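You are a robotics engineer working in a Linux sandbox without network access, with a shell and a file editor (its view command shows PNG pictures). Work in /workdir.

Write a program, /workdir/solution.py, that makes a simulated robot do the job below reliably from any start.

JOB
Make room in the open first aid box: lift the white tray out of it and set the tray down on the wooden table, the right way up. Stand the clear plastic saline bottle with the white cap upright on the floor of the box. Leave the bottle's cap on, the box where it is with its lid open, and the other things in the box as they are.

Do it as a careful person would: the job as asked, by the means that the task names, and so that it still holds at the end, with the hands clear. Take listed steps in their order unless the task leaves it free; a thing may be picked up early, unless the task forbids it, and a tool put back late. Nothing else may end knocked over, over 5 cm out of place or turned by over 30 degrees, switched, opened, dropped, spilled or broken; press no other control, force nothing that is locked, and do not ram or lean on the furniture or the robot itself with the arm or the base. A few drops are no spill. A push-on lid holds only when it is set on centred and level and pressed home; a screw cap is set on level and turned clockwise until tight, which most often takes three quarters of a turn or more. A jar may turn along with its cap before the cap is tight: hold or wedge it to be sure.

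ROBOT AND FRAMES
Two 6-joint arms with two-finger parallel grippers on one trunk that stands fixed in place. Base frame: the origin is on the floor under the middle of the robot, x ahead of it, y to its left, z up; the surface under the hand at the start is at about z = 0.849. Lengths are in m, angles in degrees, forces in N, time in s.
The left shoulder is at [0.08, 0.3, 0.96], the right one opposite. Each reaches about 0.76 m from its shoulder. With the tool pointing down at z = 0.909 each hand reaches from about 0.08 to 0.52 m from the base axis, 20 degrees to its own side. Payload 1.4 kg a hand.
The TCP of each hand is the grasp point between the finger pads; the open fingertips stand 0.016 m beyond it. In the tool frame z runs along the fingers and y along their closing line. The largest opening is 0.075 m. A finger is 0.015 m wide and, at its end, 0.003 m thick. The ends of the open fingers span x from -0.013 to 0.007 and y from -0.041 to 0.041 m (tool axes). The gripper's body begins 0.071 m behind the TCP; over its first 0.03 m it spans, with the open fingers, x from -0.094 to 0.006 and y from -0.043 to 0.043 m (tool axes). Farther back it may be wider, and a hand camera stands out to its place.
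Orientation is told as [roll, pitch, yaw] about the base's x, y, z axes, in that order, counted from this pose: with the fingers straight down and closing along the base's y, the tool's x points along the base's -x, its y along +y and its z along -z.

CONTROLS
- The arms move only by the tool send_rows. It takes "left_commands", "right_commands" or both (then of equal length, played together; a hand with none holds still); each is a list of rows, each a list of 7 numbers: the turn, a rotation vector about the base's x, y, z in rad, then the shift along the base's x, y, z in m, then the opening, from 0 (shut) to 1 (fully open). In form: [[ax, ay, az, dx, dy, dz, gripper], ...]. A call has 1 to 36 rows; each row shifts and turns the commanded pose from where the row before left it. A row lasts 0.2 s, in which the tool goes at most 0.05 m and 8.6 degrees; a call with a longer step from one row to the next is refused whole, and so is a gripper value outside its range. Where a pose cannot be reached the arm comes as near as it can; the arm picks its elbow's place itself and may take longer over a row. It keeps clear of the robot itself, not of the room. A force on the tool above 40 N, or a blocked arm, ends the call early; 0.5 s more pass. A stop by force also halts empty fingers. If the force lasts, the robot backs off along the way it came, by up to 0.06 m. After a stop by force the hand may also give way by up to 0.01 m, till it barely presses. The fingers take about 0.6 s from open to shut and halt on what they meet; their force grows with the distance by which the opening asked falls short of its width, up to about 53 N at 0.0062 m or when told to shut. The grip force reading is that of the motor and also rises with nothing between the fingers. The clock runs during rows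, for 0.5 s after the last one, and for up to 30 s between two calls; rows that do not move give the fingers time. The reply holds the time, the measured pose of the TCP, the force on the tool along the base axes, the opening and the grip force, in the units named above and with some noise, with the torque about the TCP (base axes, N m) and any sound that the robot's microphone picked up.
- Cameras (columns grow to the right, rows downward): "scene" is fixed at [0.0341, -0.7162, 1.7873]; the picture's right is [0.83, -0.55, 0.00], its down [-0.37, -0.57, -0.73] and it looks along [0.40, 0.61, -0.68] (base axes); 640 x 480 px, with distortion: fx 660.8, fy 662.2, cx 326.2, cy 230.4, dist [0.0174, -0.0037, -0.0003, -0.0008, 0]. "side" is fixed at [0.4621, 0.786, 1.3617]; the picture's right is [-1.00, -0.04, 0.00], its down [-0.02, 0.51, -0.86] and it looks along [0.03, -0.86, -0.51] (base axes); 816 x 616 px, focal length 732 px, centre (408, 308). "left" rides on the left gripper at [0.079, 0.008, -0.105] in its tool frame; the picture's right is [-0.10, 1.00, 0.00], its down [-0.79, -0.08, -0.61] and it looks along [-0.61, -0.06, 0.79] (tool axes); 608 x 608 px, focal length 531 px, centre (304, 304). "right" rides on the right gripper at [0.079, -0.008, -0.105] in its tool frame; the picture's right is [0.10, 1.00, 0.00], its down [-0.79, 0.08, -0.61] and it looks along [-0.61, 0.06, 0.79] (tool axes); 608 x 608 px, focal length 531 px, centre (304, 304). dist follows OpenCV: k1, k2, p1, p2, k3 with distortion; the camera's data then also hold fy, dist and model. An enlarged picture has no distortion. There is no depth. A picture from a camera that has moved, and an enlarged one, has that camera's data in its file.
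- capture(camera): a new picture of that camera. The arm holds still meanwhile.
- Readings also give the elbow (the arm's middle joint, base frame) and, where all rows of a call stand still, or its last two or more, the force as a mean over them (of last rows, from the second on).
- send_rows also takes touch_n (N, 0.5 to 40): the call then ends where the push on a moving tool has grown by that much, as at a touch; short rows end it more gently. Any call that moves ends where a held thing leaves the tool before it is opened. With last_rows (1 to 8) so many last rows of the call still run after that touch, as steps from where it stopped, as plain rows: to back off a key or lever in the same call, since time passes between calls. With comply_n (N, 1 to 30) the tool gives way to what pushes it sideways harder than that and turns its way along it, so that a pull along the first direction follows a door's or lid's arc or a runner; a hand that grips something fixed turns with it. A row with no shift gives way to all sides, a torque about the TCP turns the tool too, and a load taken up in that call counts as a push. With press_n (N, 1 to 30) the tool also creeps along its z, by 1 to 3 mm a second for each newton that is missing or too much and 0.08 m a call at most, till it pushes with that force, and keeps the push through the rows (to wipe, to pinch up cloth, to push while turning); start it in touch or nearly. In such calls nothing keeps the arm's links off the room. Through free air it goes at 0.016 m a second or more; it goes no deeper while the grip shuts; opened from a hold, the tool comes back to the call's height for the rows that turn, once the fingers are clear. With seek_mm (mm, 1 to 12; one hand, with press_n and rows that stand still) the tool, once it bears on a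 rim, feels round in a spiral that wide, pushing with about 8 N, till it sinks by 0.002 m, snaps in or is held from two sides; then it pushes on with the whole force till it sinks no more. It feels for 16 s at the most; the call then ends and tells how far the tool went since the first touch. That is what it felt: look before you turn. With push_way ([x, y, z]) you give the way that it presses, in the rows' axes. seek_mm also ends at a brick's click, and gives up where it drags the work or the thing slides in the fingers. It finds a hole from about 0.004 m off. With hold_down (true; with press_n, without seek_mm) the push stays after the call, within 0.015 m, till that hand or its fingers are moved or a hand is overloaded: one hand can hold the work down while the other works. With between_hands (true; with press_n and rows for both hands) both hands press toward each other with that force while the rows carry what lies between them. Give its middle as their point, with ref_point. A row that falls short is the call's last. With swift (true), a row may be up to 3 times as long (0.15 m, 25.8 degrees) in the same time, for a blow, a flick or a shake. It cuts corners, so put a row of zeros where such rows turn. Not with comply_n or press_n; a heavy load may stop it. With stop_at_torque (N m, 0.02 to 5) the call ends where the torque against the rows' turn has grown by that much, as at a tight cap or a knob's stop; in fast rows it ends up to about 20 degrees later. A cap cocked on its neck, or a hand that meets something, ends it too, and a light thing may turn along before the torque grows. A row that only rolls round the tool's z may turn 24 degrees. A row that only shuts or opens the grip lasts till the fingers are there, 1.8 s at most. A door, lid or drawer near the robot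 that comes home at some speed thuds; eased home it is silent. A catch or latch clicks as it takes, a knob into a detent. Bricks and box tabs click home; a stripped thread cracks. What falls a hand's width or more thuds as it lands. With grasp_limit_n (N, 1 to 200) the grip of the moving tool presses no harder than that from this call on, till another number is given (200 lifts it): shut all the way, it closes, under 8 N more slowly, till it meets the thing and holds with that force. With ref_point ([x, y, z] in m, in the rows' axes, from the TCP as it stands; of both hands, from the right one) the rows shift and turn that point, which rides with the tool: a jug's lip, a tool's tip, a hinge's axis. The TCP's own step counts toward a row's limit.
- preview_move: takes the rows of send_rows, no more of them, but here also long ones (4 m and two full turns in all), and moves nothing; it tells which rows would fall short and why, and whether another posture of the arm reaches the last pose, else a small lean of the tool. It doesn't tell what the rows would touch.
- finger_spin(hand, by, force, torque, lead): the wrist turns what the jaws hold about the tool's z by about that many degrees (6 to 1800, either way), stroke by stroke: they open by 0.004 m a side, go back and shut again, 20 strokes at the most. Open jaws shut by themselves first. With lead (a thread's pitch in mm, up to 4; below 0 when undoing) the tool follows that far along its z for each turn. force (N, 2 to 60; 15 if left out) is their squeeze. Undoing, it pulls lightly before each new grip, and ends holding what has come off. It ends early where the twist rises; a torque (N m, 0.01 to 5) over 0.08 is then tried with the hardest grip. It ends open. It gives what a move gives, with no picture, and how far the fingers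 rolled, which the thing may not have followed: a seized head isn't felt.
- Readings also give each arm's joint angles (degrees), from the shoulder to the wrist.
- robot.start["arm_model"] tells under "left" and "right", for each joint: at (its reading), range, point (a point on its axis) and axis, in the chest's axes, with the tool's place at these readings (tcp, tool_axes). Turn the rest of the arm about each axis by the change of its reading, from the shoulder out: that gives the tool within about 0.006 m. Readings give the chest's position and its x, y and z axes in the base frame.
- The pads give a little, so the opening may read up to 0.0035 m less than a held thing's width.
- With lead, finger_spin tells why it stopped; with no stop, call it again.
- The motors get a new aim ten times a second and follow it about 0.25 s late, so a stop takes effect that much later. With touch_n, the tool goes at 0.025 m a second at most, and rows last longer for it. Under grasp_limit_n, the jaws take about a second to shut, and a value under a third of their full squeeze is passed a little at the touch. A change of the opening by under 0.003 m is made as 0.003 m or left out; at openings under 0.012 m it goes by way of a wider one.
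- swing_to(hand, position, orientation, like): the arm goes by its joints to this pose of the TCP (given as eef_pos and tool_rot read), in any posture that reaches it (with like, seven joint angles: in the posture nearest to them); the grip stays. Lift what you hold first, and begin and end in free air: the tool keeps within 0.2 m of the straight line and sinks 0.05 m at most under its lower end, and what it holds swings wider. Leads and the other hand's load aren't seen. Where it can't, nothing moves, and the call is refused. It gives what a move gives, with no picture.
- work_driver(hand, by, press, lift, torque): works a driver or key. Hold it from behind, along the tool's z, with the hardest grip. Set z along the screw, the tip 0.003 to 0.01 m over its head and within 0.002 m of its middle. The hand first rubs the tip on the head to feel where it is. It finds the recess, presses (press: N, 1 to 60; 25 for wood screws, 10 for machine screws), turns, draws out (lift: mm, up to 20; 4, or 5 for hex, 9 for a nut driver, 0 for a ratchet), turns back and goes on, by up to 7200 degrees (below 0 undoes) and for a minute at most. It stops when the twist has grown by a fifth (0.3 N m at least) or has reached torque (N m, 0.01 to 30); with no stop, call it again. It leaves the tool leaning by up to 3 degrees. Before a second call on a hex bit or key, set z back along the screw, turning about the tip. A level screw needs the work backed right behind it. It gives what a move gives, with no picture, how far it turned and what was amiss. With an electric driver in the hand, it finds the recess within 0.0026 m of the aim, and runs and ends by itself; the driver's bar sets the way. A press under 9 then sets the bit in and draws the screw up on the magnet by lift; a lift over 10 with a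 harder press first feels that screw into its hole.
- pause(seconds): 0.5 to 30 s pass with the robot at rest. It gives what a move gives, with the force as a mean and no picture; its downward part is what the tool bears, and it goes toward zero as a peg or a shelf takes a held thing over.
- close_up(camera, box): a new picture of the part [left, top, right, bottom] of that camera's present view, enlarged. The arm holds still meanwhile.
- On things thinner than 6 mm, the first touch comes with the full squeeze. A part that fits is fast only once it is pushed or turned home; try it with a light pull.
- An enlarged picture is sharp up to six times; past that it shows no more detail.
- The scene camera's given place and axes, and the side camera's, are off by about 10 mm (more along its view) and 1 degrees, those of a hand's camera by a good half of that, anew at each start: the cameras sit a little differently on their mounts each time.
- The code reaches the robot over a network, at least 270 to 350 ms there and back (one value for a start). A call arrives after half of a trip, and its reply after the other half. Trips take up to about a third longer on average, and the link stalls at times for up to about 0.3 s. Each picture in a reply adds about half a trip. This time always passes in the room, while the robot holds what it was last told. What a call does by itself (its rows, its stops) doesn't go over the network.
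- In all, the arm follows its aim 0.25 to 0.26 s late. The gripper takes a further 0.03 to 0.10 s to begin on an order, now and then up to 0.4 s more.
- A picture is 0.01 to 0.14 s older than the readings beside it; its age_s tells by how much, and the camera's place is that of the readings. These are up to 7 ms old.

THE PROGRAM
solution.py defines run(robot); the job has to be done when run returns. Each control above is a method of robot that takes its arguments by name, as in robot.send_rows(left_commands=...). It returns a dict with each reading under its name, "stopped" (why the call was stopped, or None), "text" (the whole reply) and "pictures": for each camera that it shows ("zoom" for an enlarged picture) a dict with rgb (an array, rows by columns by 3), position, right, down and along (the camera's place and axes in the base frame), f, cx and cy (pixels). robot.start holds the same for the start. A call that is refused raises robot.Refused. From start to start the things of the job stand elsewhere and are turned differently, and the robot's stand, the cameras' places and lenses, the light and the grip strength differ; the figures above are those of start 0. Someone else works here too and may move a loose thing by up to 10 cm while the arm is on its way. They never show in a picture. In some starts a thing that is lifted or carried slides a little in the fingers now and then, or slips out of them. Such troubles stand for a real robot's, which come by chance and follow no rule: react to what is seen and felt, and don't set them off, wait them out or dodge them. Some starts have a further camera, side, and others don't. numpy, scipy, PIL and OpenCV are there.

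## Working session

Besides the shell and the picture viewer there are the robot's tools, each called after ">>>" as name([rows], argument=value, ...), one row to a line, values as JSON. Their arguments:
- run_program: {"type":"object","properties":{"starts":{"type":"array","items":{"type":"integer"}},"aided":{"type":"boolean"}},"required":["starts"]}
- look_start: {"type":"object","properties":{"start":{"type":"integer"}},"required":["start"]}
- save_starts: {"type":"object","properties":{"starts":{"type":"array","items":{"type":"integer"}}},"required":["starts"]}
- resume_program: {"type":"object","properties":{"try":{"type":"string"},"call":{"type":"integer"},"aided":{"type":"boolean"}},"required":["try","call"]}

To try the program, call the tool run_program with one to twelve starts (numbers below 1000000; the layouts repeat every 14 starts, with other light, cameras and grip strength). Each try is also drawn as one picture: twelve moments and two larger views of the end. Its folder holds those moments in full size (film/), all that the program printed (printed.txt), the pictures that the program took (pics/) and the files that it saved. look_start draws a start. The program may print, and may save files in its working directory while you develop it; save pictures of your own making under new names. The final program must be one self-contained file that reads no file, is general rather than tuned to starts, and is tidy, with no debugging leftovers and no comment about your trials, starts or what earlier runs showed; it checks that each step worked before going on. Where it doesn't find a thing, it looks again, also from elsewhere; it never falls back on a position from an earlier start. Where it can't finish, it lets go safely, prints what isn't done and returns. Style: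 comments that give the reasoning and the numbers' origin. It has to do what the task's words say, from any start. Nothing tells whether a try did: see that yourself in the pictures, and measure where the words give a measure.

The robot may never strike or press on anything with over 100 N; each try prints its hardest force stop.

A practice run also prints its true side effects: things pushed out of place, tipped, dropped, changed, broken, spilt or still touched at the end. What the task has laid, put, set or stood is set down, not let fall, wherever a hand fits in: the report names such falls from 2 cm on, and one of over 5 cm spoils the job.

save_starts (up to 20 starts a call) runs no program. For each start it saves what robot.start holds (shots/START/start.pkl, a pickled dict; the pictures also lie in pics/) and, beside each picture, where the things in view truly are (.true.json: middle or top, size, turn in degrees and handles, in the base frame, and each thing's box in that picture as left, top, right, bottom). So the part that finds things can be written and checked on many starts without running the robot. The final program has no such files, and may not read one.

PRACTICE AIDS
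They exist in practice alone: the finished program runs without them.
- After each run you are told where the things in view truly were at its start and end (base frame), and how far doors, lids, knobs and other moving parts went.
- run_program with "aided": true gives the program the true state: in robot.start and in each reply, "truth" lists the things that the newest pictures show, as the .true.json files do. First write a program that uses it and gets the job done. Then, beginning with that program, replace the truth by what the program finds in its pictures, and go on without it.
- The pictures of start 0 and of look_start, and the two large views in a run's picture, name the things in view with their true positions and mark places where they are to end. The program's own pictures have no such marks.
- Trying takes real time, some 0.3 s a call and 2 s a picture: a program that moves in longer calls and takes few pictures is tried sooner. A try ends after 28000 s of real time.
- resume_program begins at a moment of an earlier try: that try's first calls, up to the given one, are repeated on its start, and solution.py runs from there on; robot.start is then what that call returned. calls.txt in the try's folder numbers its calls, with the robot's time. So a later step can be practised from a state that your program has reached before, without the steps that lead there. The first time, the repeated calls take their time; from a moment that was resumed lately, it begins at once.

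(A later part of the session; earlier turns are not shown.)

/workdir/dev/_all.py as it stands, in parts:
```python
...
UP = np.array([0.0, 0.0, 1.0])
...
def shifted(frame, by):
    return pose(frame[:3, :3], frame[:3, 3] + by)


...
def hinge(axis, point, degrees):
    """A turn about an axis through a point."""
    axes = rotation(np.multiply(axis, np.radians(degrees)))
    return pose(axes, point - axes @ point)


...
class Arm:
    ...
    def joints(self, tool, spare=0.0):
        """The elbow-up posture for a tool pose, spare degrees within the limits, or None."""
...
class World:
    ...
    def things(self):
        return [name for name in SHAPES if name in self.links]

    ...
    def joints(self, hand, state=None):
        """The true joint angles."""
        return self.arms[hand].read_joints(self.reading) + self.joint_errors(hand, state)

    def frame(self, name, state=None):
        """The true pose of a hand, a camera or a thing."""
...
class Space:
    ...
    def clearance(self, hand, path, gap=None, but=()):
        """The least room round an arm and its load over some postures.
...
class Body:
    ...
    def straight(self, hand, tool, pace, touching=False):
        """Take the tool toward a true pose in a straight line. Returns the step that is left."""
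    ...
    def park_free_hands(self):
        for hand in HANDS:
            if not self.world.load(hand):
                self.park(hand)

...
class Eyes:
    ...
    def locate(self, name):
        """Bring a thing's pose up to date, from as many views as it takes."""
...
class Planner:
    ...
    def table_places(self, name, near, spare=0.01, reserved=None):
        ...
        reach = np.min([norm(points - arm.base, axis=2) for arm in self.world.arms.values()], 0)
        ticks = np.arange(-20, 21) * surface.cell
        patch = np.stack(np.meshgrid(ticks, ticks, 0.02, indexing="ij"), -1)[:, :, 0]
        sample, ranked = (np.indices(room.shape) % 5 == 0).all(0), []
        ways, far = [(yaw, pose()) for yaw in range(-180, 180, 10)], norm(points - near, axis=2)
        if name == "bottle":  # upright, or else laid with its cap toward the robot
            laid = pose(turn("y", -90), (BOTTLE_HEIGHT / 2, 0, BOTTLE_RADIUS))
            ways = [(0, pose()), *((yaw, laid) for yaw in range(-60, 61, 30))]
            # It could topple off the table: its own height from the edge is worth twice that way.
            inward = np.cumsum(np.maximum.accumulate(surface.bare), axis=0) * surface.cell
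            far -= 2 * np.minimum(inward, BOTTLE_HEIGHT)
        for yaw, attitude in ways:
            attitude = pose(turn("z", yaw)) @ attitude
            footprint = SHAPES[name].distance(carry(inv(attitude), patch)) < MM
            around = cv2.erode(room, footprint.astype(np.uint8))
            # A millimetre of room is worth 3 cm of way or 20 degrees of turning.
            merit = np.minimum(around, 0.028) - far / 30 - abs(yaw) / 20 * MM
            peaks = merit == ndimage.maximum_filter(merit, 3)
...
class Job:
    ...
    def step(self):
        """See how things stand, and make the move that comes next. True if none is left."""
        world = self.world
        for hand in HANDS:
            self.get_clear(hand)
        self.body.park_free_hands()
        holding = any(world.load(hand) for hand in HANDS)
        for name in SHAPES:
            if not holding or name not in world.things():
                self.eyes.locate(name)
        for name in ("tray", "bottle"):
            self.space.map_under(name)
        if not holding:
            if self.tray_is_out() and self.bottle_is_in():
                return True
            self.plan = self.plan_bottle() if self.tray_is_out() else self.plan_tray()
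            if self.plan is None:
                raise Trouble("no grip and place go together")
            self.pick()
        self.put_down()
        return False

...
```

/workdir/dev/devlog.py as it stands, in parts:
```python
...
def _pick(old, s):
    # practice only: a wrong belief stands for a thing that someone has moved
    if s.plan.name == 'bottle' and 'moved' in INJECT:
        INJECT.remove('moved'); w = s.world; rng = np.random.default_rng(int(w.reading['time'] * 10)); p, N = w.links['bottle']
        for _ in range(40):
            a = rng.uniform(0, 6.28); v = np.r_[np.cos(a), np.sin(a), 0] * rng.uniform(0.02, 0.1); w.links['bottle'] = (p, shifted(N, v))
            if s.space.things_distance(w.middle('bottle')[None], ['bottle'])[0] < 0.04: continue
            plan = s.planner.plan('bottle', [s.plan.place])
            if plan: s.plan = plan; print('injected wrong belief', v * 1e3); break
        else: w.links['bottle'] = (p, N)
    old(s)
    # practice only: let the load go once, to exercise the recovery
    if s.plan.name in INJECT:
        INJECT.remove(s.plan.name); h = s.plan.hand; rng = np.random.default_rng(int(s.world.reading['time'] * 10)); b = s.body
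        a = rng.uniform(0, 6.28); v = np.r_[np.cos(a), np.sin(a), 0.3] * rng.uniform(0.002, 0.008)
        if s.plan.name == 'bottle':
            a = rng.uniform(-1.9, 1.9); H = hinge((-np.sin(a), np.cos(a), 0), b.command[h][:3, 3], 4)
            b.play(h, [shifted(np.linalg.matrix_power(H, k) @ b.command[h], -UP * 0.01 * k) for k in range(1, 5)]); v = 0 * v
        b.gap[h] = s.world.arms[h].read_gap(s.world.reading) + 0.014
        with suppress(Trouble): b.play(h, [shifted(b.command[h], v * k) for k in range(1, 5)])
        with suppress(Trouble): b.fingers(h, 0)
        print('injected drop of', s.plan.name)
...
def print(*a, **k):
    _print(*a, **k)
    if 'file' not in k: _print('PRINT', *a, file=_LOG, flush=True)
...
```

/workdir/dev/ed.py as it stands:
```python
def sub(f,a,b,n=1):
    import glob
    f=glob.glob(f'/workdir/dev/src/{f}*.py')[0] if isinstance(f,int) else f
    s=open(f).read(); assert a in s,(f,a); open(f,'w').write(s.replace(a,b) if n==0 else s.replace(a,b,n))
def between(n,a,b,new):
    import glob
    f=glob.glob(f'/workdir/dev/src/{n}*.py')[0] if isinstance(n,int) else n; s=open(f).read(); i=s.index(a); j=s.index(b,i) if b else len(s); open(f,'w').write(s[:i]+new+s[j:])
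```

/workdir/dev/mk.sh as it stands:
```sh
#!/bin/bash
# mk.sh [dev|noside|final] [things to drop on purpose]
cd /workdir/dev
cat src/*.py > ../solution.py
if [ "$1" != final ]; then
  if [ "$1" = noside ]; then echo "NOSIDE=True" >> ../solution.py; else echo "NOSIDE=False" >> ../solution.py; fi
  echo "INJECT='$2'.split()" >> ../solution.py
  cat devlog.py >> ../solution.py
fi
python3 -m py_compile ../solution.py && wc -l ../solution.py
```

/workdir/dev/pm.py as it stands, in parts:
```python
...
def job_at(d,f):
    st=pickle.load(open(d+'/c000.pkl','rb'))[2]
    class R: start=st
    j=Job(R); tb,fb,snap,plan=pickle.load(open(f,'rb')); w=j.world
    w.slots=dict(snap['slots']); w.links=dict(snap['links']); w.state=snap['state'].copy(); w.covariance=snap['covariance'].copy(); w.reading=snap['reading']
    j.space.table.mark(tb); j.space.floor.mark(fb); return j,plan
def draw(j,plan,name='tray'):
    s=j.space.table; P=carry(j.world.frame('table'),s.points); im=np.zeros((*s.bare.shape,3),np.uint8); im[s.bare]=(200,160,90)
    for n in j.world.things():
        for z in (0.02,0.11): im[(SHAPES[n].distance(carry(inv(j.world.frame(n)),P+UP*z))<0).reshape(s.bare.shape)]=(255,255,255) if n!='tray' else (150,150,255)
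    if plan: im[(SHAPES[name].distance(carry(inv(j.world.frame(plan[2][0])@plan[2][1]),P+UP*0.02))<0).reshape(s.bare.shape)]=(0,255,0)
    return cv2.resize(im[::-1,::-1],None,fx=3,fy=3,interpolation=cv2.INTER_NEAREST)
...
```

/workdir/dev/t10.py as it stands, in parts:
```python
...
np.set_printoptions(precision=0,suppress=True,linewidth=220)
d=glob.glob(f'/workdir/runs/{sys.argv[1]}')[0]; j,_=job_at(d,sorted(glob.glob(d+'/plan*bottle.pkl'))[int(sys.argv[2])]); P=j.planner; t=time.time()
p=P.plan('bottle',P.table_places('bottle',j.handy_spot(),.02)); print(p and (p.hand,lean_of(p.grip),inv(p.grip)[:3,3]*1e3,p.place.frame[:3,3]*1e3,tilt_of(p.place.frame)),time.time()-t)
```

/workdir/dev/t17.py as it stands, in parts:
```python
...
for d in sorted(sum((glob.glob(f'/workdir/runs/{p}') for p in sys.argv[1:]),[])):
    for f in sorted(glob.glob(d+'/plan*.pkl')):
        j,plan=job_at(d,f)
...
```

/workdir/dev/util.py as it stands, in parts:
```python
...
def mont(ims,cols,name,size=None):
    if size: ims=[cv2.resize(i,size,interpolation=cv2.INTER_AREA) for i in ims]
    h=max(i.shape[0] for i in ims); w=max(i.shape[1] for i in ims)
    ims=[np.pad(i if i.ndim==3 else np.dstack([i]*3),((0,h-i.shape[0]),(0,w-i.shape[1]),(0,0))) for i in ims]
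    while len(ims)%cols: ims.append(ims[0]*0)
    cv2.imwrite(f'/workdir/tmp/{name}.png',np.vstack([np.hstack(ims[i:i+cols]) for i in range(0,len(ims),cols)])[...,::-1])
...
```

View /workdir/tmp/a.png

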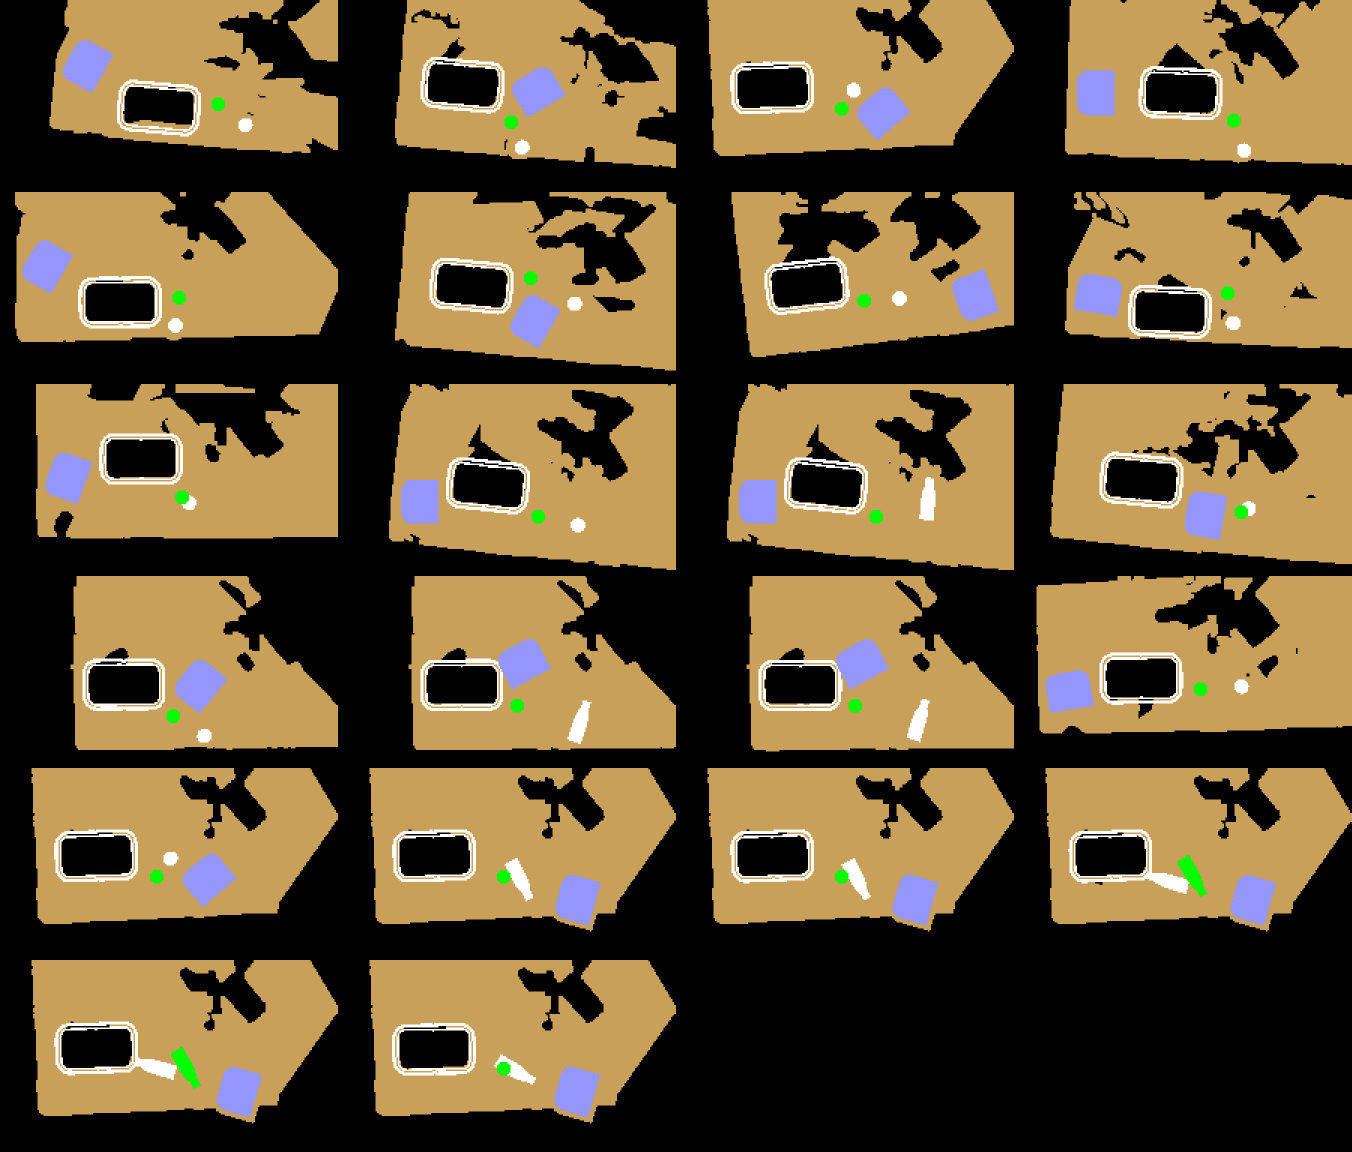

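```bash
cd /workdir/dev; export OMP_NUM_THREADS=1 OPENBLAS_NUM_THREADS=1
python3 - <<'EOF'
from ed import *
sub(90,'''            if not holding or name not in world.things():
                self.eyes.locate(name)
''','''            if not holding or name not in world.things():
                self.eyes.locate(name)
                self.body.park_free_hands()
''')
sub(85,'''            # It could topple off the table: its own height from the edge is worth twice that way.
''','''            # It could topple off the table, so its own height from the edge is worth a longer way.
''')
EOF
awk 'length>100{print FILENAME":"FNR": "length}' src/*.py; ./mk.sh dev bottle; df -h /workdir | tail -1
```

```text
2121 ../solution.py
/dev/vda        252G   16G   66G  20% /
```

>>> run_program(starts=[74,73,70,75,76,78], aided=true)

```text
start 74: the program ran to its end; ended at 622 s after 244 calls; force stops 0; side effects: none; picture: runs/020_start74/film.png
truly, at the start (base frame, m): white tray middle [0.544, 0.188, 0.967], turned -83.0 degrees; wooden table top [0.736, -0.245, 0.859], turned -83.0 degrees; clear saline bottle middle [0.508, -0.185, 0.928], turned -155.0 degrees; clear saline bottle cap middle [0.508, -0.185, 0.992], turned -155.0 degrees; white tape cover middle [0.649, -0.236, 0.873], turned -63.0 degrees; tape spool middle [0.649, -0.236, 0.873], turned -63.0 degrees; green balm jar middle [0.516, 0.135, 0.887], turned -63.0 degrees; balm jar lid middle [0.516, 0.135, 0.909], turned -63.0 degrees; first aid box middle [0.554, 0.124, 0.922], turned -83.0 degrees; dark green carton middle [0.577, 0.149, 0.893], turned -82.0 degrees; light blue carton middle [0.578, 0.104, 0.895], turned -82.0 degrees; gauze packet middle [0.739, -0.344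, 0.864]; bandage roll middle [0.746, -0.25, 0.872]; short bandage roll middle [0.787, -0.212, 0.872]; white tape cover middle [0.777, -0.172, 0.873], turned -133.0 degrees; tape spool middle [0.777, -0.172, 0.873], turned -133.0 degrees
truly, at the end (base frame, m): white tray middle [0.462, -0.102, 0.875], turned 169.0 degrees; wooden table top [0.736, -0.245, 0.859], turned -83.0 degrees; clear saline bottle middle [0.541, 0.195, 0.931], turned -119.0 degrees; first aid box top [0.551, 0.124, 0.862], turned -83.0 degrees; clear saline bottle cap middle [0.541, 0.195, 0.995], turned -119.0 degrees; balm jar lid middle [0.516, 0.135, 0.909], turned -63.0 degrees; green balm jar middle [0.516, 0.135, 0.887], turned -63.0 degrees; first aid box middle [0.554, 0.124, 0.922], turned -83.0 degrees; dark green carton middle [0.577, 0.149, 0.893], turned -82.0 degrees; light blue carton middle [0.578, 0.105, 0.895], turned -82.0 degrees
truly, parts that move: first aid box lid turns from 0 (shut) to 115 (open) degrees: 115 at the start, 115 to 115 on the way, 115 at the end; red carrying handle turns from 0 (shut) to 90 (open) degrees: 0 at the start, 0 to 0.2 on the way, 0.2 at the end; red latch turns from 0 (shut) to 80 (open) degrees: -20 at the start, -20 to -20 on the way, -20 at the end
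injected drop of bottle
Trouble: the bottle has left the fingers.
Trouble: stopped in row 15 (left hand): the held thing left the tool; the commanded pose is now the measured one.
Done: the tray is on the table and the bottle stands in the box.
calls 245 real 829s cpu 164s

start 73: the program ran to its end; ended at 433 s after 181 calls; force stops 0; side effects: none; picture: runs/020_start73/film.png
truly, at the start (base frame, m): white tray middle [0.552, 0.187, 0.958], turned -95.0 degrees; wooden table top [0.653, -0.254, 0.851], turned -95.0 degrees; clear saline bottle middle [0.489, -0.222, 0.92], turned -78.0 degrees; clear saline bottle cap middle [0.489, -0.222, 0.983], turned -78.0 degrees; green balm jar middle [0.514, 0.14, 0.879], turned -75.0 degrees; balm jar lid middle [0.514, 0.14, 0.901], turned -75.0 degrees; white tape cover middle [0.57, -0.227, 0.864], turned -75.0 degrees; tape spool middle [0.57, -0.227, 0.864], turned -75.0 degrees; first aid box middle [0.55, 0.122, 0.913], turned -95.0 degrees; dark green carton middle [0.576, 0.142, 0.885], turned -94.0 degrees; light blue carton middle [0.569, 0.098, 0.887], turned -94.0 degrees; gauze packet middle [0.636, -0.351, 0.856]; bandage roll middle [0.662, -0.261, 0.863]; short bandage roll middle [0.71, -0.233, 0.863]; white tape cover middle [0.709, -0.191, 0.864], turned -145.0 degrees; tape spool middle [0.709, -0.191, 0.864], turned -145.0 degrees
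truly, at the end (base frame, m): white tray middle [0.435, -0.088, 0.866], turned -109.0 degrees; wooden table top [0.653, -0.254, 0.851], turned -95.0 degrees; clear saline bottle middle [0.547, 0.194, 0.923], turned -41.0 degrees; first aid box top [0.546, 0.123, 0.854], turned -95.0 degrees; clear saline bottle cap middle [0.547, 0.194, 0.986], turned -41.0 degrees; balm jar lid middle [0.514, 0.14, 0.901], turned -75.0 degrees; green balm jar middle [0.514, 0.14, 0.879], turned -75.0 degrees; white tape cover middle [0.57, -0.227, 0.864], turned -75.0 degrees; tape spool middle [0.57, -0.227, 0.864], turned -75.0 degrees; first aid box middle [0.55, 0.123, 0.913], turned -95.0 degrees; dark green carton middle [0.576, 0.142, 0.885], turned -94.0 degrees; light blue carton middle [0.569, 0.098, 0.887], turned -94.0 degrees
truly, parts that move: first aid box lid turns from 0 (shut) to 115 (open) degrees: 115 at the start, 115 to 115 on the way, 115 at the end; red carrying handle turns from 0 (shut) to 90 (open) degrees: 0 at the start, 0 to 0.1 on the way, 0.1 at the end; red latch turns from 0 (shut) to 80 (open) degrees: -20 at the start, -20 to -20 on the way, -20 at the end
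injected drop of bottle
Trouble: the bottle has left the fingers.
Done: the tray is on the table and the bottle stands in the box.
calls 182 real 505s cpu 85s

start 70: the program ran to its end; ended at 426 s after 174 calls; force stops 0; side effects: none; picture: runs/020_start70/film.png
truly, at the start (base frame, m): white tray middle [0.567, 0.308, 0.961], turned -87.0 degrees; wooden table top [0.73, -0.15, 0.853], turned -87.0 degrees; clear saline bottle middle [0.564, -0.026, 0.922], turned -137.0 degrees; green balm jar middle [0.536, 0.256, 0.881], turned -67.0 degrees; balm jar lid middle [0.536, 0.256, 0.903], turned -67.0 degrees; first aid box middle [0.573, 0.243, 0.916], turned -87.0 degrees; dark green carton middle [0.597, 0.266, 0.887], turned -86.0 degrees; white tape cover middle [0.644, -0.135, 0.867], turned -67.0 degrees; tape spool middle [0.644, -0.135, 0.867], turned -67.0 degrees; light blue carton middle [0.595, 0.222, 0.889], turned -86.0 degrees; gauze packet middle [0.727, -0.249, 0.858]; clear saline bottle cap middle [0.564, -0.026, 0.986], turned -137.0 degrees; bandage roll middle [0.739, -0.156, 0.865]; short bandage roll middle [0.783, -0.121, 0.866]; white tape cover middle [0.776, -0.08, 0.867], turned -137.0 degrees; tape spool middle [0.776, -0.08, 0.867], turned -137.0 degrees
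truly, at the end (base frame, m): white tray middle [0.489, -0.132, 0.869], turned -149.0 degrees; wooden table top [0.73, -0.15, 0.853], turned -87.0 degrees; clear saline bottle middle [0.56, 0.315, 0.925], turned -96.0 degrees; first aid box top [0.57, 0.243, 0.856], turned -87.0 degrees; clear saline bottle cap middle [0.56, 0.315, 0.989], turned -96.0 degrees; balm jar lid middle [0.536, 0.256, 0.903], turned -67.0 degrees; green balm jar middle [0.536, 0.256, 0.881], turned -67.0 degrees; first aid box middle [0.573, 0.243, 0.916], turned -87.0 degrees; dark green carton middle [0.597, 0.266, 0.887], turned -86.0 degrees; light blue carton middle [0.596, 0.222, 0.889], turned -86.0 degrees
truly, parts that move: first aid box lid turns from 0 (shut) to 115 (open) degrees: 115 at the start, 115 to 115 on the way, 115 at the end; red carrying handle turns from 0 (shut) to 90 (open) degrees: 0 at the start, 0 to 0.1 on the way, 0.1 at the end; red latch turns from 0 (shut) to 80 (open) degrees: -20 at the start, -20 to -20 on the way, -20 at the end
Trouble: stopped in row 7 (left hand): the held thing left the tool; the commanded pose is now the measured one.
injected drop of bottle
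Done: the tray is on the table and the bottle stands in the box.
calls 175 real 468s cpu 85s

start 75: the program ran to its end; ended at 352 s after 144 calls; force stops 0; side effects: none; picture: runs/020_start75/film.png
truly, at the start (base frame, m): white tray middle [0.466, 0.105, 0.959], turned -93.0 degrees; wooden table top [0.712, -0.233, 0.851], turned -93.0 degrees; clear saline bottle middle [0.424, -0.17, 0.92], turned 157.0 degrees; first aid box top [0.462, 0.041, 0.854], turned -93.0 degrees; clear saline bottle cap middle [0.424, -0.17, 0.984], turned 157.0 degrees; green balm jar middle [0.429, 0.057, 0.879], turned -73.0 degrees; balm jar lid middle [0.429, 0.057, 0.901], turned -73.0 degrees; white tape cover middle [0.628, -0.209, 0.865], turned -73.0 degrees; tape spool middle [0.628, -0.209, 0.865], turned -73.0 degrees; dark green carton middle [0.491, 0.06, 0.885], turned -92.0 degrees; first aid box middle [0.465, 0.04, 0.914], turned -93.0 degrees; light blue carton middle [0.485, 0.017, 0.887], turned -92.0 degrees; gauze packet middle [0.698, -0.33, 0.856]; bandage roll middle [0.721, -0.239, 0.864]; red carrying handle middle [0.618, 0.032, 1.016], turned to 0.0 degrees (shut 0.0, open 90.0); first aid box lid middle [0.617, 0.032, 1.044], turned to 115.0 degrees (shut 0.0, open 115.0)
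truly, at the end (base frame, m): white tray middle [0.516, 0.276, 0.867], turned 170.0 degrees; wooden table top [0.712, -0.233, 0.851], turned -93.0 degrees; clear saline bottle middle [0.462, 0.11, 0.923], turned -176.0 degrees; first aid box top [0.462, 0.041, 0.854], turned -93.0 degrees; clear saline bottle cap middle [0.462, 0.11, 0.987], turned -176.0 degrees; balm jar lid middle [0.43, 0.057, 0.901], turned -73.0 degrees; green balm jar middle [0.43, 0.057, 0.879], turned -73.0 degrees; first aid box middle [0.465, 0.04, 0.914], turned -93.0 degrees; dark green carton middle [0.491, 0.06, 0.885], turned -92.0 degrees; light blue carton middle [0.485, 0.017, 0.887], turned -92.0 degrees; white tape cover middle [0.628, -0.209, 0.865], turned -73.0 degrees; tape spool middle [0.628, -0.209, 0.865], turned -73.0 degrees; first aid box lid middle [0.617, 0.032, 1.044], turned to 115.0 degrees (shut 0.0, open 115.0)
truly, parts that move: red carrying handle turns from 0 (shut) to 90 (open) degrees: 0 at the start, 0 to 0.2 on the way, 0.2 at the end; first aid box lid turns from 0 (shut) to 115 (open) degrees: 115 at the start, 115 to 115 on the way, 115 at the end; red latch turns from 0 (shut) to 80 (open) degrees: -20 at the start, -20 to -20 on the way, -20 at the end
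Trouble: the left arm fell short.
Done: the tray is on the table and the bottle stands in the box.
calls 145 real 396s cpu 62s

start 76: the program ran to its end; ended at 393 s after 180 calls; force stops 0; side effects: none; picture: runs/020_start76/film.png
truly, at the start (base frame, m): white tray middle [0.608, 0.163, 0.952], turned -90.0 degrees; wooden table top [0.7, -0.161, 0.845], turned -90.0 degrees; clear saline bottle middle [0.462, -0.062, 0.914], turned -35.0 degrees; first aid box top [0.608, 0.098, 0.848], turned -90.0 degrees; balm jar lid middle [0.575, 0.112, 0.895], turned -70.0 degrees; green balm jar middle [0.575, 0.112, 0.873], turned -70.0 degrees; clear saline bottle cap middle [0.462, -0.062, 0.978], turned -35.0 degrees; white tape cover middle [0.615, -0.142, 0.859], turned -70.0 degrees; tape spool middle [0.615, -0.142, 0.858], turned -70.0 degrees; first aid box middle [0.611, 0.098, 0.908], turned -90.0 degrees; gauze packet middle [0.692, -0.259, 0.85]; dark green carton middle [0.636, 0.119, 0.879], turned -89.0 degrees; light blue carton middle [0.633, 0.075, 0.881], turned -89.0 degrees; bandage roll middle [0.709, -0.167, 0.857]; short bandage roll middle [0.755, -0.134, 0.858]; white tape cover middle [0.75, -0.093, 0.859], turned -140.0 degrees
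truly, at the end (base frame, m): white tray middle [0.55, 0.345, 0.86], turned -110.0 degrees; wooden table top [0.7, -0.161, 0.845], turned -90.0 degrees; clear saline bottle middle [0.606, 0.168, 0.917], turned -5.0 degrees; first aid box top [0.608, 0.098, 0.848], turned -90.0 degrees; clear saline bottle cap middle [0.606, 0.168, 0.981], turned -5.0 degrees; balm jar lid middle [0.575, 0.113, 0.895], turned -70.0 degrees; green balm jar middle [0.575, 0.113, 0.873], turned -70.0 degrees
truly, parts that move: first aid box lid turns from 0 (shut) to 115 (open) degrees: 115 at the start, 115 to 115 on the way, 115 at the end; red carrying handle turns from 0 (shut) to 90 (open) degrees: 0 at the start, 0 to 0.2 on the way, 0.2 at the end; red latch turns from 0 (shut) to 80 (open) degrees: -20 at the start, -20 to -20 on the way, -20 at the end
injected drop of bottle
Trouble: the bottle has left the fingers.
Done: the tray is on the table and the bottle stands in the box.
calls 181 real 451s cpu 83s

start 78: the program ran to its end; ended at 344 s after 148 calls; force stops 0; side effects: none; picture: runs/020_start78/film.png
truly, at the start (base frame, m): white tray middle [0.59, 0.199, 0.963], turned -95.0 degrees; wooden table top [0.695, -0.193, 0.856], turned -95.0 degrees; clear saline bottle middle [0.491, -0.226, 0.925], turned 86.0 degrees; green balm jar middle [0.552, 0.152, 0.884], turned -75.0 degrees; balm jar lid middle [0.552, 0.152, 0.906], turned -75.0 degrees; clear saline bottle cap middle [0.491, -0.226, 0.988], turned 86.0 degrees; first aid box middle [0.587, 0.134, 0.918], turned -95.0 degrees; dark green carton middle [0.614, 0.153, 0.89], turned -94.0 degrees; light blue carton middle [0.606, 0.109, 0.892], turned -94.0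 degrees; white tape cover middle [0.613, -0.166, 0.869], turned -75.0 degrees; tape spool middle [0.613, -0.166, 0.869], turned -75.0 degrees; gauze packet middle [0.679, -0.29, 0.861]; red carrying handle middle [0.74, 0.12, 1.02], turned to 0.0 degrees (shut 0.0, open 90.0); bandage roll middle [0.704, -0.2, 0.868]; first aid box lid middle [0.739, 0.12, 1.048], turned to 115.0 degrees (shut 0.0, open 115.0)
truly, at the end (base frame, m): white tray middle [0.478, -0.098, 0.871], turned -170.0 degrees; wooden table top [0.695, -0.193, 0.856], turned -95.0 degrees; clear saline bottle middle [0.585, 0.208, 0.928], turned 126.0 degrees; clear saline bottle cap middle [0.585, 0.208, 0.991], turned 126.0 degrees; balm jar lid middle [0.552, 0.152, 0.906], turned -75.0 degrees; green balm jar middle [0.552, 0.152, 0.884], turned -75.0 degrees; first aid box middle [0.587, 0.134, 0.918], turned -95.0 degrees; dark green carton middle [0.614, 0.153, 0.89], turned -94.0 degrees; white tape cover middle [0.613, -0.166, 0.869], turned -75.0 degrees; tape spool middle [0.613, -0.166, 0.869], turned -75.0 degrees
truly, parts that move: red carrying handle turns from 0 (shut) to 90 (open) degrees: 0 at the start, 0 to 0.1 on the way, 0.1 at the end; first aid box lid turns from 0 (shut) to 115 (open) degrees: 115 at the start, 115 to 115 on the way, 115 at the end; red latch turns from 0 (shut) to 80 (open) degrees: -20 at the start, -20 to -20 on the way, -20 at the end
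Trouble: the left arm fell short.
Done: the tray is on the table and the bottle stands in the box.
calls 149 real 388s cpu 65s
```

```bash
cd /workdir; export OMP_NUM_THREADS=1; for s in 75 78; do grep -B1 "PRINT Trouble" runs/020_start$s/log.txt | head -1 | cut -c1-200; done; for s in 74 73 70 76; do echo $s; grep -E "^PLAN bottle" runs/020_start$s/log.txt | sed 's/errors.*//; s/array//g' | cut -c1-130; done
python3 - <<'EOF'
import numpy as np
D={67:((.408,.352),-110,(.684,-.144),-87),68:((.665,.249),-130,(.715,-.252),-96),69:((.514,-.105),-150,(.672,-.258),-95),70:((.49,-.131),-150,(.73,-.15),-87),71:((.545,.267),-120,(.674,-.227),-93),72:((.479,.402),-179,(.728,-.092),-89),73:((.435,-.086),-120,(.653,-.254),-95),74:((.456,-.123),-161,(.736,-.245),-83),75:((.517,.277),170,(.712,-.233),-93),76:((.548,.343),-110,(.7,-.161),-90),77:((.481,.297),-80,(.636,-.234),-96),78:((.476,-.098),-170,(.695,-.193),-95)}
R=lambda a:np.array([[np.cos(np.radians(a)),-np.sin(np.radians(a))],[np.sin(np.radians(a)),np.cos(np.radians(a))]])
for s,(p,a,c,b) in D.items():
    P=[(-.0635,.074),(-.0635,-.074)]+[(.0305+.033*np.cos(t),k*(.041+.033*np.sin(t))) for t in np.linspace(0,1.57,9) for k in (1,-1)]
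    for sign in (1,-1):
        Q=(np.array(P)*(sign,1)@R(a).T+p-c)@R(b); print(s if sign==1 else '/',round(((.6,.355)-np.abs(Q)).min()*1e3),end=' ' if sign==1 else ' | ')
EOF
```

```text
[102] send_rows _pick<step<run left n=4 t=278.7 F=[-5.8, 7.2, -4.3] gap=0.0272 gf=20.7 left hand out of reach, approached as far as the arm can: row 2 (row 2: the arm is stretched; short by 0.004 m an
[108] send_rows _pick<step<run left n=4 t=278.4 F=[3.1, -4.4, -1.0] gap=0.0275 gf=18.9 left hand out of reach, approached as far as the arm can: row 3 (row 3: the arm is stretched; short by 0.006 m an
74
PLAN bottle places=465 ('right', 30, ([  0.,  -0., 133.]), 'table', ([425.,  -5.,   0.]), 0, 0.06) 0.2s 
PLAN bottle places=10 ('left', 70, ([  0.,  -0., 129.]), 'box', ([-4., 72.,  3.]), 0, 0.145) 2.7s 
73
PLAN bottle places=10 ('left', 70, ([ -0.,   0., 129.]), 'box', ([-6., 72.,  3.]), 0, 0.145) 0.4s 
PLAN bottle places=10 ('left', 75, ([ -0.,   0., 129.]), 'box', ([-8., 72.,  3.]), 0, 0.145) 2.9s 
70
PLAN bottle places=10 ('left', 55, ([  0. ,  -0. , 129.7]), 'box', ([-6., 72.,  3.]), 0, 0.145) 0.2s 
PLAN bottle places=10 ('left', 50, ([  0. ,  -0. , 130.3]), 'box', ([-6., 72.,  3.]), 0, 0.145) 0.2s 
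76
PLAN bottle places=10 ('left', 60, ([ -0.,   0., 129.]), 'box', ([-4., 72.,  3.]), 0, 0.145) 0.4s 
PLAN bottle places=10 ('left', 60, ([  0.,  -0., 129.]), 'box', ([-6., 70.,  3.]), 0, 0.145) 0.4s 
67 3 / 12 | 68 13 / 26 | 69 103 / 90 | 70 38 / 26 | 71 23 / 35 | 72 28 / 28 | 73 40 / 29 | 74 21 / 14 | 75 24 / 20 | 76 11 / 20 | 77 7 / 15 | 78 56 / 48 | 
```

```bash
cd /workdir; export OMP_NUM_THREADS=1; grep -E "PRINT|PLAN|STOP|adopt \[" runs/020_start74/log.txt | sed 's/errors.*//; s/; the commanded pose is now the measured one/ /; s/array//g' | cut -c1-170; cd dev; cat > t22.py <<'EOF'
from pm import *
d=glob.glob(f'/workdir/runs/{sys.argv[1]}')[0]; ims=[]
for f in sorted(glob.glob(d+'/plan*.pkl')):
    j,plan=job_at(d,f); im=draw(j,plan,f.split('_')[-1][:-4]); cv2.putText(im,f.split('/')[-1],(5,20),0,.6,(0,255,0),2); ims.append(cv2.resize(im,None,fx=.7,fy=.7))
mont(ims,2,'a')
EOF
python3 t22.py 020_start74
```

```text
   adopt ['scene'] box True [0.47, 0.47, 0.47, 0.46, 0.46, 0.46] 2.4s ('table', ([545.3, 124.8, 853.8]), 0)
   adopt ['scene'] tray True [0.46, 0.46, 0.46, 0.45, 0.44, 0.42] 4.3s ('box', ([540.9, 188.2, 952.5]), 0)
   adopt ['scene'] bottle True [0.47, 0.47, 0.47, 0.46, 0.33, 0.3] 1.7s ('table', ([ 506. , -180. ,  858.8]), 0)
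PLAN tray places=201 None 10.2s 
PLAN tray places=387 None 19.5s 
PLAN tray places=1539 ('left', 48, ([ -0. , -62.4,  23.5]), 'table', ([ 540., -125.,    0.]), -50, 0.06) 1.0s 
PLAN bottle places=465 ('right', 30, ([  0.,  -0., 133.]), 'table', ([425.,  -5.,   0.]), 0, 0.06) 0.2s 
PRINT injected drop of bottle
PRINT Trouble: the bottle has left the fingers.
   adopt ['right', 'scene', 'side'] bottle True [0.63, 0.63, 0.63, 0.63, 0.63, 0.59] 10.2s ('table', ([ 491.6, -211. ,  859.3]), 0)
PLAN tray places=308 ('left', 48, ([-42. , -26.2,  23.5]), 'table', ([ 570., -120.,    0.]), -30, 0.06) 2.4s 
[94] send_rows straight left n=15 t=293.0 F=[0.2, -0.5, 1.1] gap=0.0 gf=42.1 STOP stopped in row 15 (left hand): the held thing left the tool 
PRINT Trouble: stopped in row 15 (left hand): the held thing left the tool .
   adopt ['left', 'scene', 'side'] tray True [0.59, 0.49, 0.4, 0.37, 0.36, 0.35] 9.3s ('askew', ([525.3, 182.4, 957.3]), 24)
PLAN tray places=311 None 10.9s 
PLAN tray places=568 ('left', 60, ([ -0. , -62.4,  23.5]), 'table', ([455., -95.,   0.]), -100, 0.157) 4.5s 
PLAN bottle places=10 ('left', 70, ([  0.,  -0., 129.]), 'box', ([-4., 72.,  3.]), 0, 0.145) 2.7s 
PRINT Done: the tray is on the table and the bottle stands in the box.
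PRINT calls 245 real 829s cpu 164s
```

View /workdir/tmp/a.png

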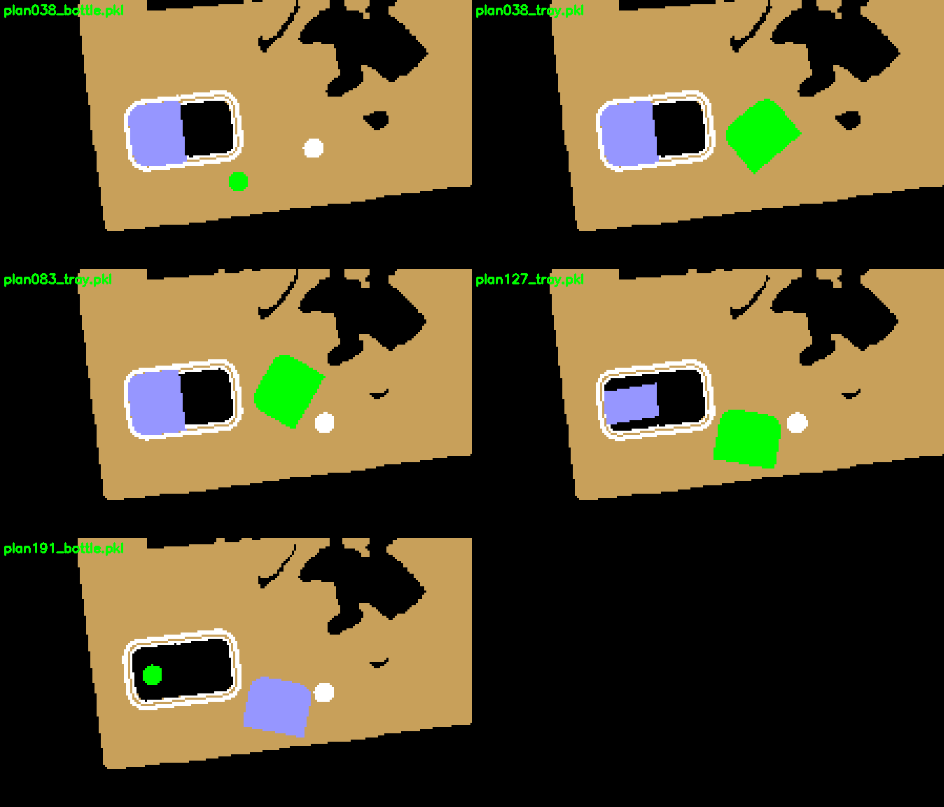

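```bash
cd /workdir/dev; export OMP_NUM_THREADS=1; python3 - <<'EOF'
s=open('devlog.py').read()
a=s.index("            a = rng.uniform(-1.9, 1.9)"); b=s.index("        b.gap[h] = s.world")
s=s[:a]+'''            w = s.world; v = 0 * v; T = w.frame(h)
            for _ in range(60):
                a = rng.uniform(1.5, 4.8); G = shifted(hinge((-np.sin(a), np.cos(a), 0), T[:3, 3], -32) @ T, -UP * 0.055)
                if w.arms[h].joints(G, 3) is not None and s.space.clearance(h, [w.arms[h].joints(G)], but=['bottle']) > 0.01: break
            with suppress(Trouble): b.straight(h, G, 0.008)
'''+s[b:]
open('devlog.py','w').write(s)
EOF
./mk.sh dev bottle
```

```text
2124 ../solution.py
```

>>> run_program(starts=[67,68,76,77,72], aided=true)

```text
start 67: the program ran to its end; ended at 493 s after 218 calls; force stops 0; side effects: none; picture: runs/021_start67/film.png
truly, at the start (base frame, m): white tray middle [0.482, 0.169, 0.959], turned -87.0 degrees; wooden table top [0.684, -0.144, 0.851], turned -87.0 degrees; clear saline bottle middle [0.392, -0.172, 0.92], turned -57.0 degrees; clear saline bottle cap middle [0.392, -0.172, 0.984], turned -57.0 degrees; green balm jar middle [0.451, 0.117, 0.879], turned -67.0 degrees; balm jar lid middle [0.451, 0.117, 0.901], turned -67.0 degrees; dark green carton middle [0.512, 0.127, 0.885], turned -86.0 degrees; first aid box middle [0.489, 0.105, 0.914], turned -87.0 degrees; light blue carton middle [0.511, 0.083, 0.887], turned -86.0 degrees; white tape cover middle [0.598, -0.13, 0.865], turned -67.0 degrees; tape spool middle [0.598, -0.13, 0.865], turned -67.0 degrees; gauze packet middle [0.681, -0.243, 0.856]; bandage roll middle [0.693, -0.15, 0.863]; red carrying handle middle [0.642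, 0.112, 1.016], turned to 0.0 degrees (shut 0.0, open 90.0); first aid box lid middle [0.641, 0.113, 1.044], turned to 115.0 degrees (shut 0.0, open 115.0); short bandage roll middle [0.737, -0.115, 0.864]
truly, at the end (base frame, m): white tray middle [0.404, 0.342, 0.867], turned -160.0 degrees; wooden table top [0.684, -0.144, 0.851], turned -87.0 degrees; clear saline bottle middle [0.479, 0.175, 0.923], turned -28.0 degrees; clear saline bottle cap middle [0.479, 0.175, 0.987], turned -28.0 degrees; balm jar lid middle [0.451, 0.117, 0.901], turned -67.0 degrees; green balm jar middle [0.451, 0.117, 0.879], turned -67.0 degrees; first aid box middle [0.489, 0.105, 0.914], turned -87.0 degrees; dark green carton middle [0.512, 0.127, 0.885], turned -86.0 degrees; light blue carton middle [0.511, 0.083, 0.887], turned -86.0 degrees; first aid box lid middle [0.641, 0.113, 1.044], turned to 115.0 degrees (shut 0.0, open 115.0); red latch middle [0.647, 0.113, 1.133], turned to -20.0 degrees (shut 0.0, open 80.0); red carrying handle middle [0.642, 0.113, 1.016], turned to 0.1 degrees (shut 0.0, open 90.0)
truly, parts that move: red carrying handle turns from 0 (shut) to 90 (open) degrees: 0 at the start, 0 to 0.1 on the way, 0.1 at the end; first aid box lid turns from 0 (shut) to 115 (open) degrees: 115 at the start, 115 to 115 on the way, 115 at the end; red latch turns from 0 (shut) to 80 (open) degrees: -20 at the start, -20 to -20 on the way, -20 at the end
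injected drop of bottle
Trouble: the bottle has left the fingers.
Done: the tray is on the table and the bottle stands in the box.
calls 219 real 619s cpu 102s

start 68: the program ran to its end; ended at 719 s after 298 calls; force stops 0; side effects: none; picture: runs/021_start68/film.png
truly, at the start (base frame, m): white tray middle [0.502, 0.095, 0.96], turned -96.0 degrees; wooden table top [0.715, -0.252, 0.853], turned -96.0 degrees; clear saline bottle middle [0.435, -0.258, 0.922], turned 173.0 degrees; clear saline bottle cap middle [0.435, -0.258, 0.985], turned 173.0 degrees; green balm jar middle [0.464, 0.048, 0.881], turned -76.0 degrees; balm jar lid middle [0.464, 0.048, 0.903], turned -76.0 degrees; dark green carton middle [0.526, 0.049, 0.887], turned -95.0 degrees; first aid box middle [0.499, 0.03, 0.915], turned -96.0 degrees; light blue carton middle [0.518, 0.005, 0.889], turned -95.0 degrees; white tape cover middle [0.632, -0.224, 0.866], turned -76.0 degrees; tape spool middle [0.632, -0.224, 0.866], turned -76.0 degrees; gauze packet middle [0.697, -0.349, 0.858]; red carrying handle middle [0.652, 0.014, 1.017], turned to 0.0 degrees (shut 0.0, open 90.0); first aid box lid middle [0.651, 0.015, 1.045], turned to 115.0 degrees (shut 0.0, open 115.0); bandage roll middle [0.723, -0.259, 0.865]
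truly, at the end (base frame, m): white tray middle [0.664, 0.252, 0.868], turned -130.0 degrees; wooden table top [0.715, -0.252, 0.853], turned -96.0 degrees; clear saline bottle middle [0.505, 0.103, 0.925], turned 120.0 degrees; clear saline bottle cap middle [0.505, 0.103, 0.988], turned 120.0 degrees; balm jar lid middle [0.464, 0.048, 0.903], turned -76.0 degrees; green balm jar middle [0.464, 0.048, 0.881], turned -76.0 degrees; first aid box middle [0.5, 0.03, 0.915], turned -96.0 degrees; dark green carton middle [0.526, 0.049, 0.887], turned -95.0 degrees; light blue carton middle [0.518, 0.006, 0.889], turned -95.0 degrees
truly, parts that move: red carrying handle turns from 0 (shut) to 90 (open) degrees: 0 at the start, 0 to 0.2 on the way, 0.2 at the end; first aid box lid turns from 0 (shut) to 115 (open) degrees: 115 at the start, 115 to 115 on the way, 115 at the end; red latch turns from 0 (shut) to 80 (open) degrees: -20 at the start, -20 to -20 on the way, -20 at the end
injected drop of bottle
Trouble: the bottle has left the fingers.
Trouble: stopped in row 12 (right hand): the held thing left the tool; the commanded pose is now the measured one.
Trouble: stopped in row 15 (right hand): the held thing left the tool; the commanded pose is now the measured one.
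Done: the tray is on the table and the bottle stands in the box.
calls 299 real 864s cpu 149s

start 76: the program ran to its end; ended at 288 s after 136 calls; force stops 0; side effects: none; picture: runs/021_start76/film.png
truly, at the start (base frame, m): white tray middle [0.608, 0.163, 0.952], turned -90.0 degrees; wooden table top [0.7, -0.161, 0.845], turned -90.0 degrees; clear saline bottle middle [0.462, -0.062, 0.914], turned -35.0 degrees; first aid box top [0.608, 0.098, 0.848], turned -90.0 degrees; balm jar lid middle [0.575, 0.112, 0.895], turned -70.0 degrees; green balm jar middle [0.575, 0.112, 0.873], turned -70.0 degrees; clear saline bottle cap middle [0.462, -0.062, 0.978], turned -35.0 degrees; white tape cover middle [0.615, -0.142, 0.859], turned -70.0 degrees; tape spool middle [0.615, -0.142, 0.858], turned -70.0 degrees; first aid box middle [0.611, 0.098, 0.908], turned -90.0 degrees; gauze packet middle [0.692, -0.259, 0.85]; dark green carton middle [0.636, 0.119, 0.879], turned -89.0 degrees; light blue carton middle [0.633, 0.075, 0.881], turned -89.0 degrees; bandage roll middle [0.709, -0.167, 0.857]; short bandage roll middle [0.755, -0.134, 0.858]; white tape cover middle [0.75, -0.093, 0.859], turned -140.0 degrees
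truly, at the end (base frame, m): white tray middle [0.548, 0.344, 0.86], turned -110.0 degrees; wooden table top [0.7, -0.161, 0.845], turned -90.0 degrees; clear saline bottle middle [0.605, 0.17, 0.917], turned -5.0 degrees; first aid box top [0.608, 0.098, 0.848], turned -90.0 degrees; clear saline bottle cap middle [0.605, 0.17, 0.981], turned -5.0 degrees; balm jar lid middle [0.575, 0.112, 0.895], turned -70.0 degrees; green balm jar middle [0.575, 0.112, 0.873], turned -70.0 degrees
truly, parts that move: first aid box lid turns from 0 (shut) to 115 (open) degrees: 115 at the start, 115 to 115 on the way, 115 at the end; red carrying handle turns from 0 (shut) to 90 (open) degrees: 0 at the start, 0 to 0.1 on the way, 0.1 at the end; red latch turns from 0 (shut) to 80 (open) degrees: -20 at the start, -20 to -20 on the way, -20 at the end
injected drop of bottle
Done: the tray is on the table and the bottle stands in the box.
calls 137 real 343s cpu 56s

start 77: the program ran to its end; ended at 501 s after 228 calls; force stops 0; side effects: none; picture: runs/021_start77/film.png
truly, at the start (base frame, m): white tray middle [0.533, 0.134, 0.954], turned -96.0 degrees; wooden table top [0.636, -0.234, 0.847], turned -96.0 degrees; clear saline bottle middle [0.395, -0.231, 0.916], turned -64.0 degrees; first aid box top [0.527, 0.07, 0.85], turned -96.0 degrees; white tape cover middle [0.554, -0.206, 0.861], turned -76.0 degrees; tape spool middle [0.554, -0.206, 0.86], turned -76.0 degrees; gauze packet middle [0.618, -0.331, 0.852]; bandage roll middle [0.645, -0.241, 0.859]; clear saline bottle cap middle [0.395, -0.231, 0.98], turned -64.0 degrees; short bandage roll middle [0.693, -0.213, 0.86]; white tape cover middle [0.693, -0.172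, 0.861], turned -146.0 degrees; tape spool middle [0.693, -0.172, 0.86], turned -146.0 degrees; green balm jar middle [0.495, 0.088, 0.875], turned -76.0 degrees; bandage roll middle [0.746, -0.372, 0.859]; dark green carton middle [0.557, 0.088, 0.881], turned -95.0 degrees; first aid box middle [0.53, 0.069, 0.91], turned -96.0 degrees
truly, at the end (base frame, m): white tray middle [0.483, 0.298, 0.862], turned -80.0 degrees; wooden table top [0.636, -0.234, 0.847], turned -96.0 degrees; clear saline bottle middle [0.529, 0.141, 0.919], turned 57.0 degrees; first aid box top [0.527, 0.07, 0.85], turned -96.0 degrees; clear saline bottle cap middle [0.529, 0.141, 0.983], turned 57.0 degrees; balm jar lid middle [0.495, 0.087, 0.897], turned -76.0 degrees; white tape cover middle [0.554, -0.206, 0.861], turned -76.0 degrees; tape spool middle [0.554, -0.206, 0.86], turned -76.0 degrees; green balm jar middle [0.495, 0.087, 0.875], turned -76.0 degrees; first aid box middle [0.53, 0.069, 0.91], turned -96.0 degrees; dark green carton middle [0.557, 0.088, 0.881], turned -95.0 degrees; gauze packet middle [0.618, -0.331, 0.852]; light blue carton middle [0.549, 0.045, 0.883], turned -95.0 degrees; bandage roll middle [0.645, -0.241, 0.859]
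truly, parts that move: first aid box lid turns from 0 (shut) to 115 (open) degrees: 115 at the start, 115 to 115 on the way, 115 at the end; red latch turns from 0 (shut) to 80 (open) degrees: -20 at the start, -20 to -20 on the way, -20 at the end; red carrying handle turns from 0 (shut) to 90 (open) degrees: 0 at the start, 0 to 0.1 on the way, 0.1 at the end
injected drop of bottle
Trouble: the bottle has left the fingers.
Done: the tray is on the table and the bottle stands in the box.
calls 229 real 641s cpu 105s

start 72: the program ran to its end; ended at 784 s after 216 calls; force stops 0; side effects: saline bottle tipped; saline bottle was dropped, not set down; picture: runs/021_start72/film.png
truly, at the start (base frame, m): white tray middle [0.482, 0.227, 0.947], turned -89.0 degrees; wooden table top [0.728, -0.092, 0.84], turned -89.0 degrees; clear saline bottle middle [0.408, -0.022, 0.909], turned 164.0 degrees; balm jar lid middle [0.449, 0.176, 0.89], turned -69.0 degrees; green balm jar middle [0.449, 0.176, 0.868], turned -69.0 degrees; dark green carton middle [0.511, 0.184, 0.874], turned -88.0 degrees; first aid box middle [0.486, 0.162, 0.903], turned -89.0 degrees; clear saline bottle cap middle [0.408, -0.022, 0.973], turned 164.0 degrees; light blue carton middle [0.508, 0.14, 0.876], turned -88.0 degrees; white tape cover middle [0.643, -0.074, 0.854], turned -69.0 degrees; tape spool middle [0.643, -0.074, 0.853], turned -69.0 degrees; gauze packet middle [0.722, -0.19, 0.845]; red carrying handle middle [0.64, 0.165, 1.005], turned to 0.0 degrees (shut 0.0, open 90.0); first aid box lid middle [0.639, 0.165, 1.032], turned to 115.0 degrees (shut 0.0, open 115.0); bandage roll middle [0.737, -0.098, 0.852]; red latch middle [0.645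, 0.165, 1.122], turned to -20.0 degrees (shut 0.0, open 80.0)
truly, at the end (base frame, m): white tray middle [0.478, 0.403, 0.855], turned -179.0 degrees; wooden table top [0.728, -0.092, 0.84], turned -89.0 degrees; clear saline bottle middle [0.173, -0.166, 0.069], turned -111.0 degrees; first aid box top [0.483, 0.162, 0.843], turned -89.0 degrees; balm jar lid middle [0.449, 0.176, 0.89], turned -69.0 degrees; green balm jar middle [0.449, 0.176, 0.868], turned -69.0 degrees; first aid box middle [0.486, 0.162, 0.903], turned -89.0 degrees; dark green carton middle [0.511, 0.184, 0.874], turned -88.0 degrees; light blue carton middle [0.508, 0.14, 0.876], turned -88.0 degrees; first aid box lid middle [0.639, 0.165, 1.032], turned to 115.0 degrees (shut 0.0, open 115.0); red latch middle [0.645, 0.165, 1.122], turned to -20.0 degrees (shut 0.0, open 80.0); red carrying handle middle [0.64, 0.165, 1.005], turned to 0.1 degrees (shut 0.0, open 90.0)
truly, parts that move: red carrying handle turns from 0 (shut) to 90 (open) degrees: 0 at the start, 0 to 0.1 on the way, 0.1 at the end; first aid box lid turns from 0 (shut) to 115 (open) degrees: 115 at the start, 115 to 115 on the way, 115 at the end; red latch turns from 0 (shut) to 80 (open) degrees: -20 at the start, -20 to -20 on the way, -20 at the end
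injected drop of bottle
Trouble: the bottle has left the fingers.
Trouble: the bottle is nowhere to be seen.
Trouble: the bottle is nowhere to be seen.
Trouble: the bottle is nowhere to be seen.
Trouble: the bottle is nowhere to be seen.
Not done: the bottle has not been seen standing in the box.
calls 217 real 1033s cpu 328s
```

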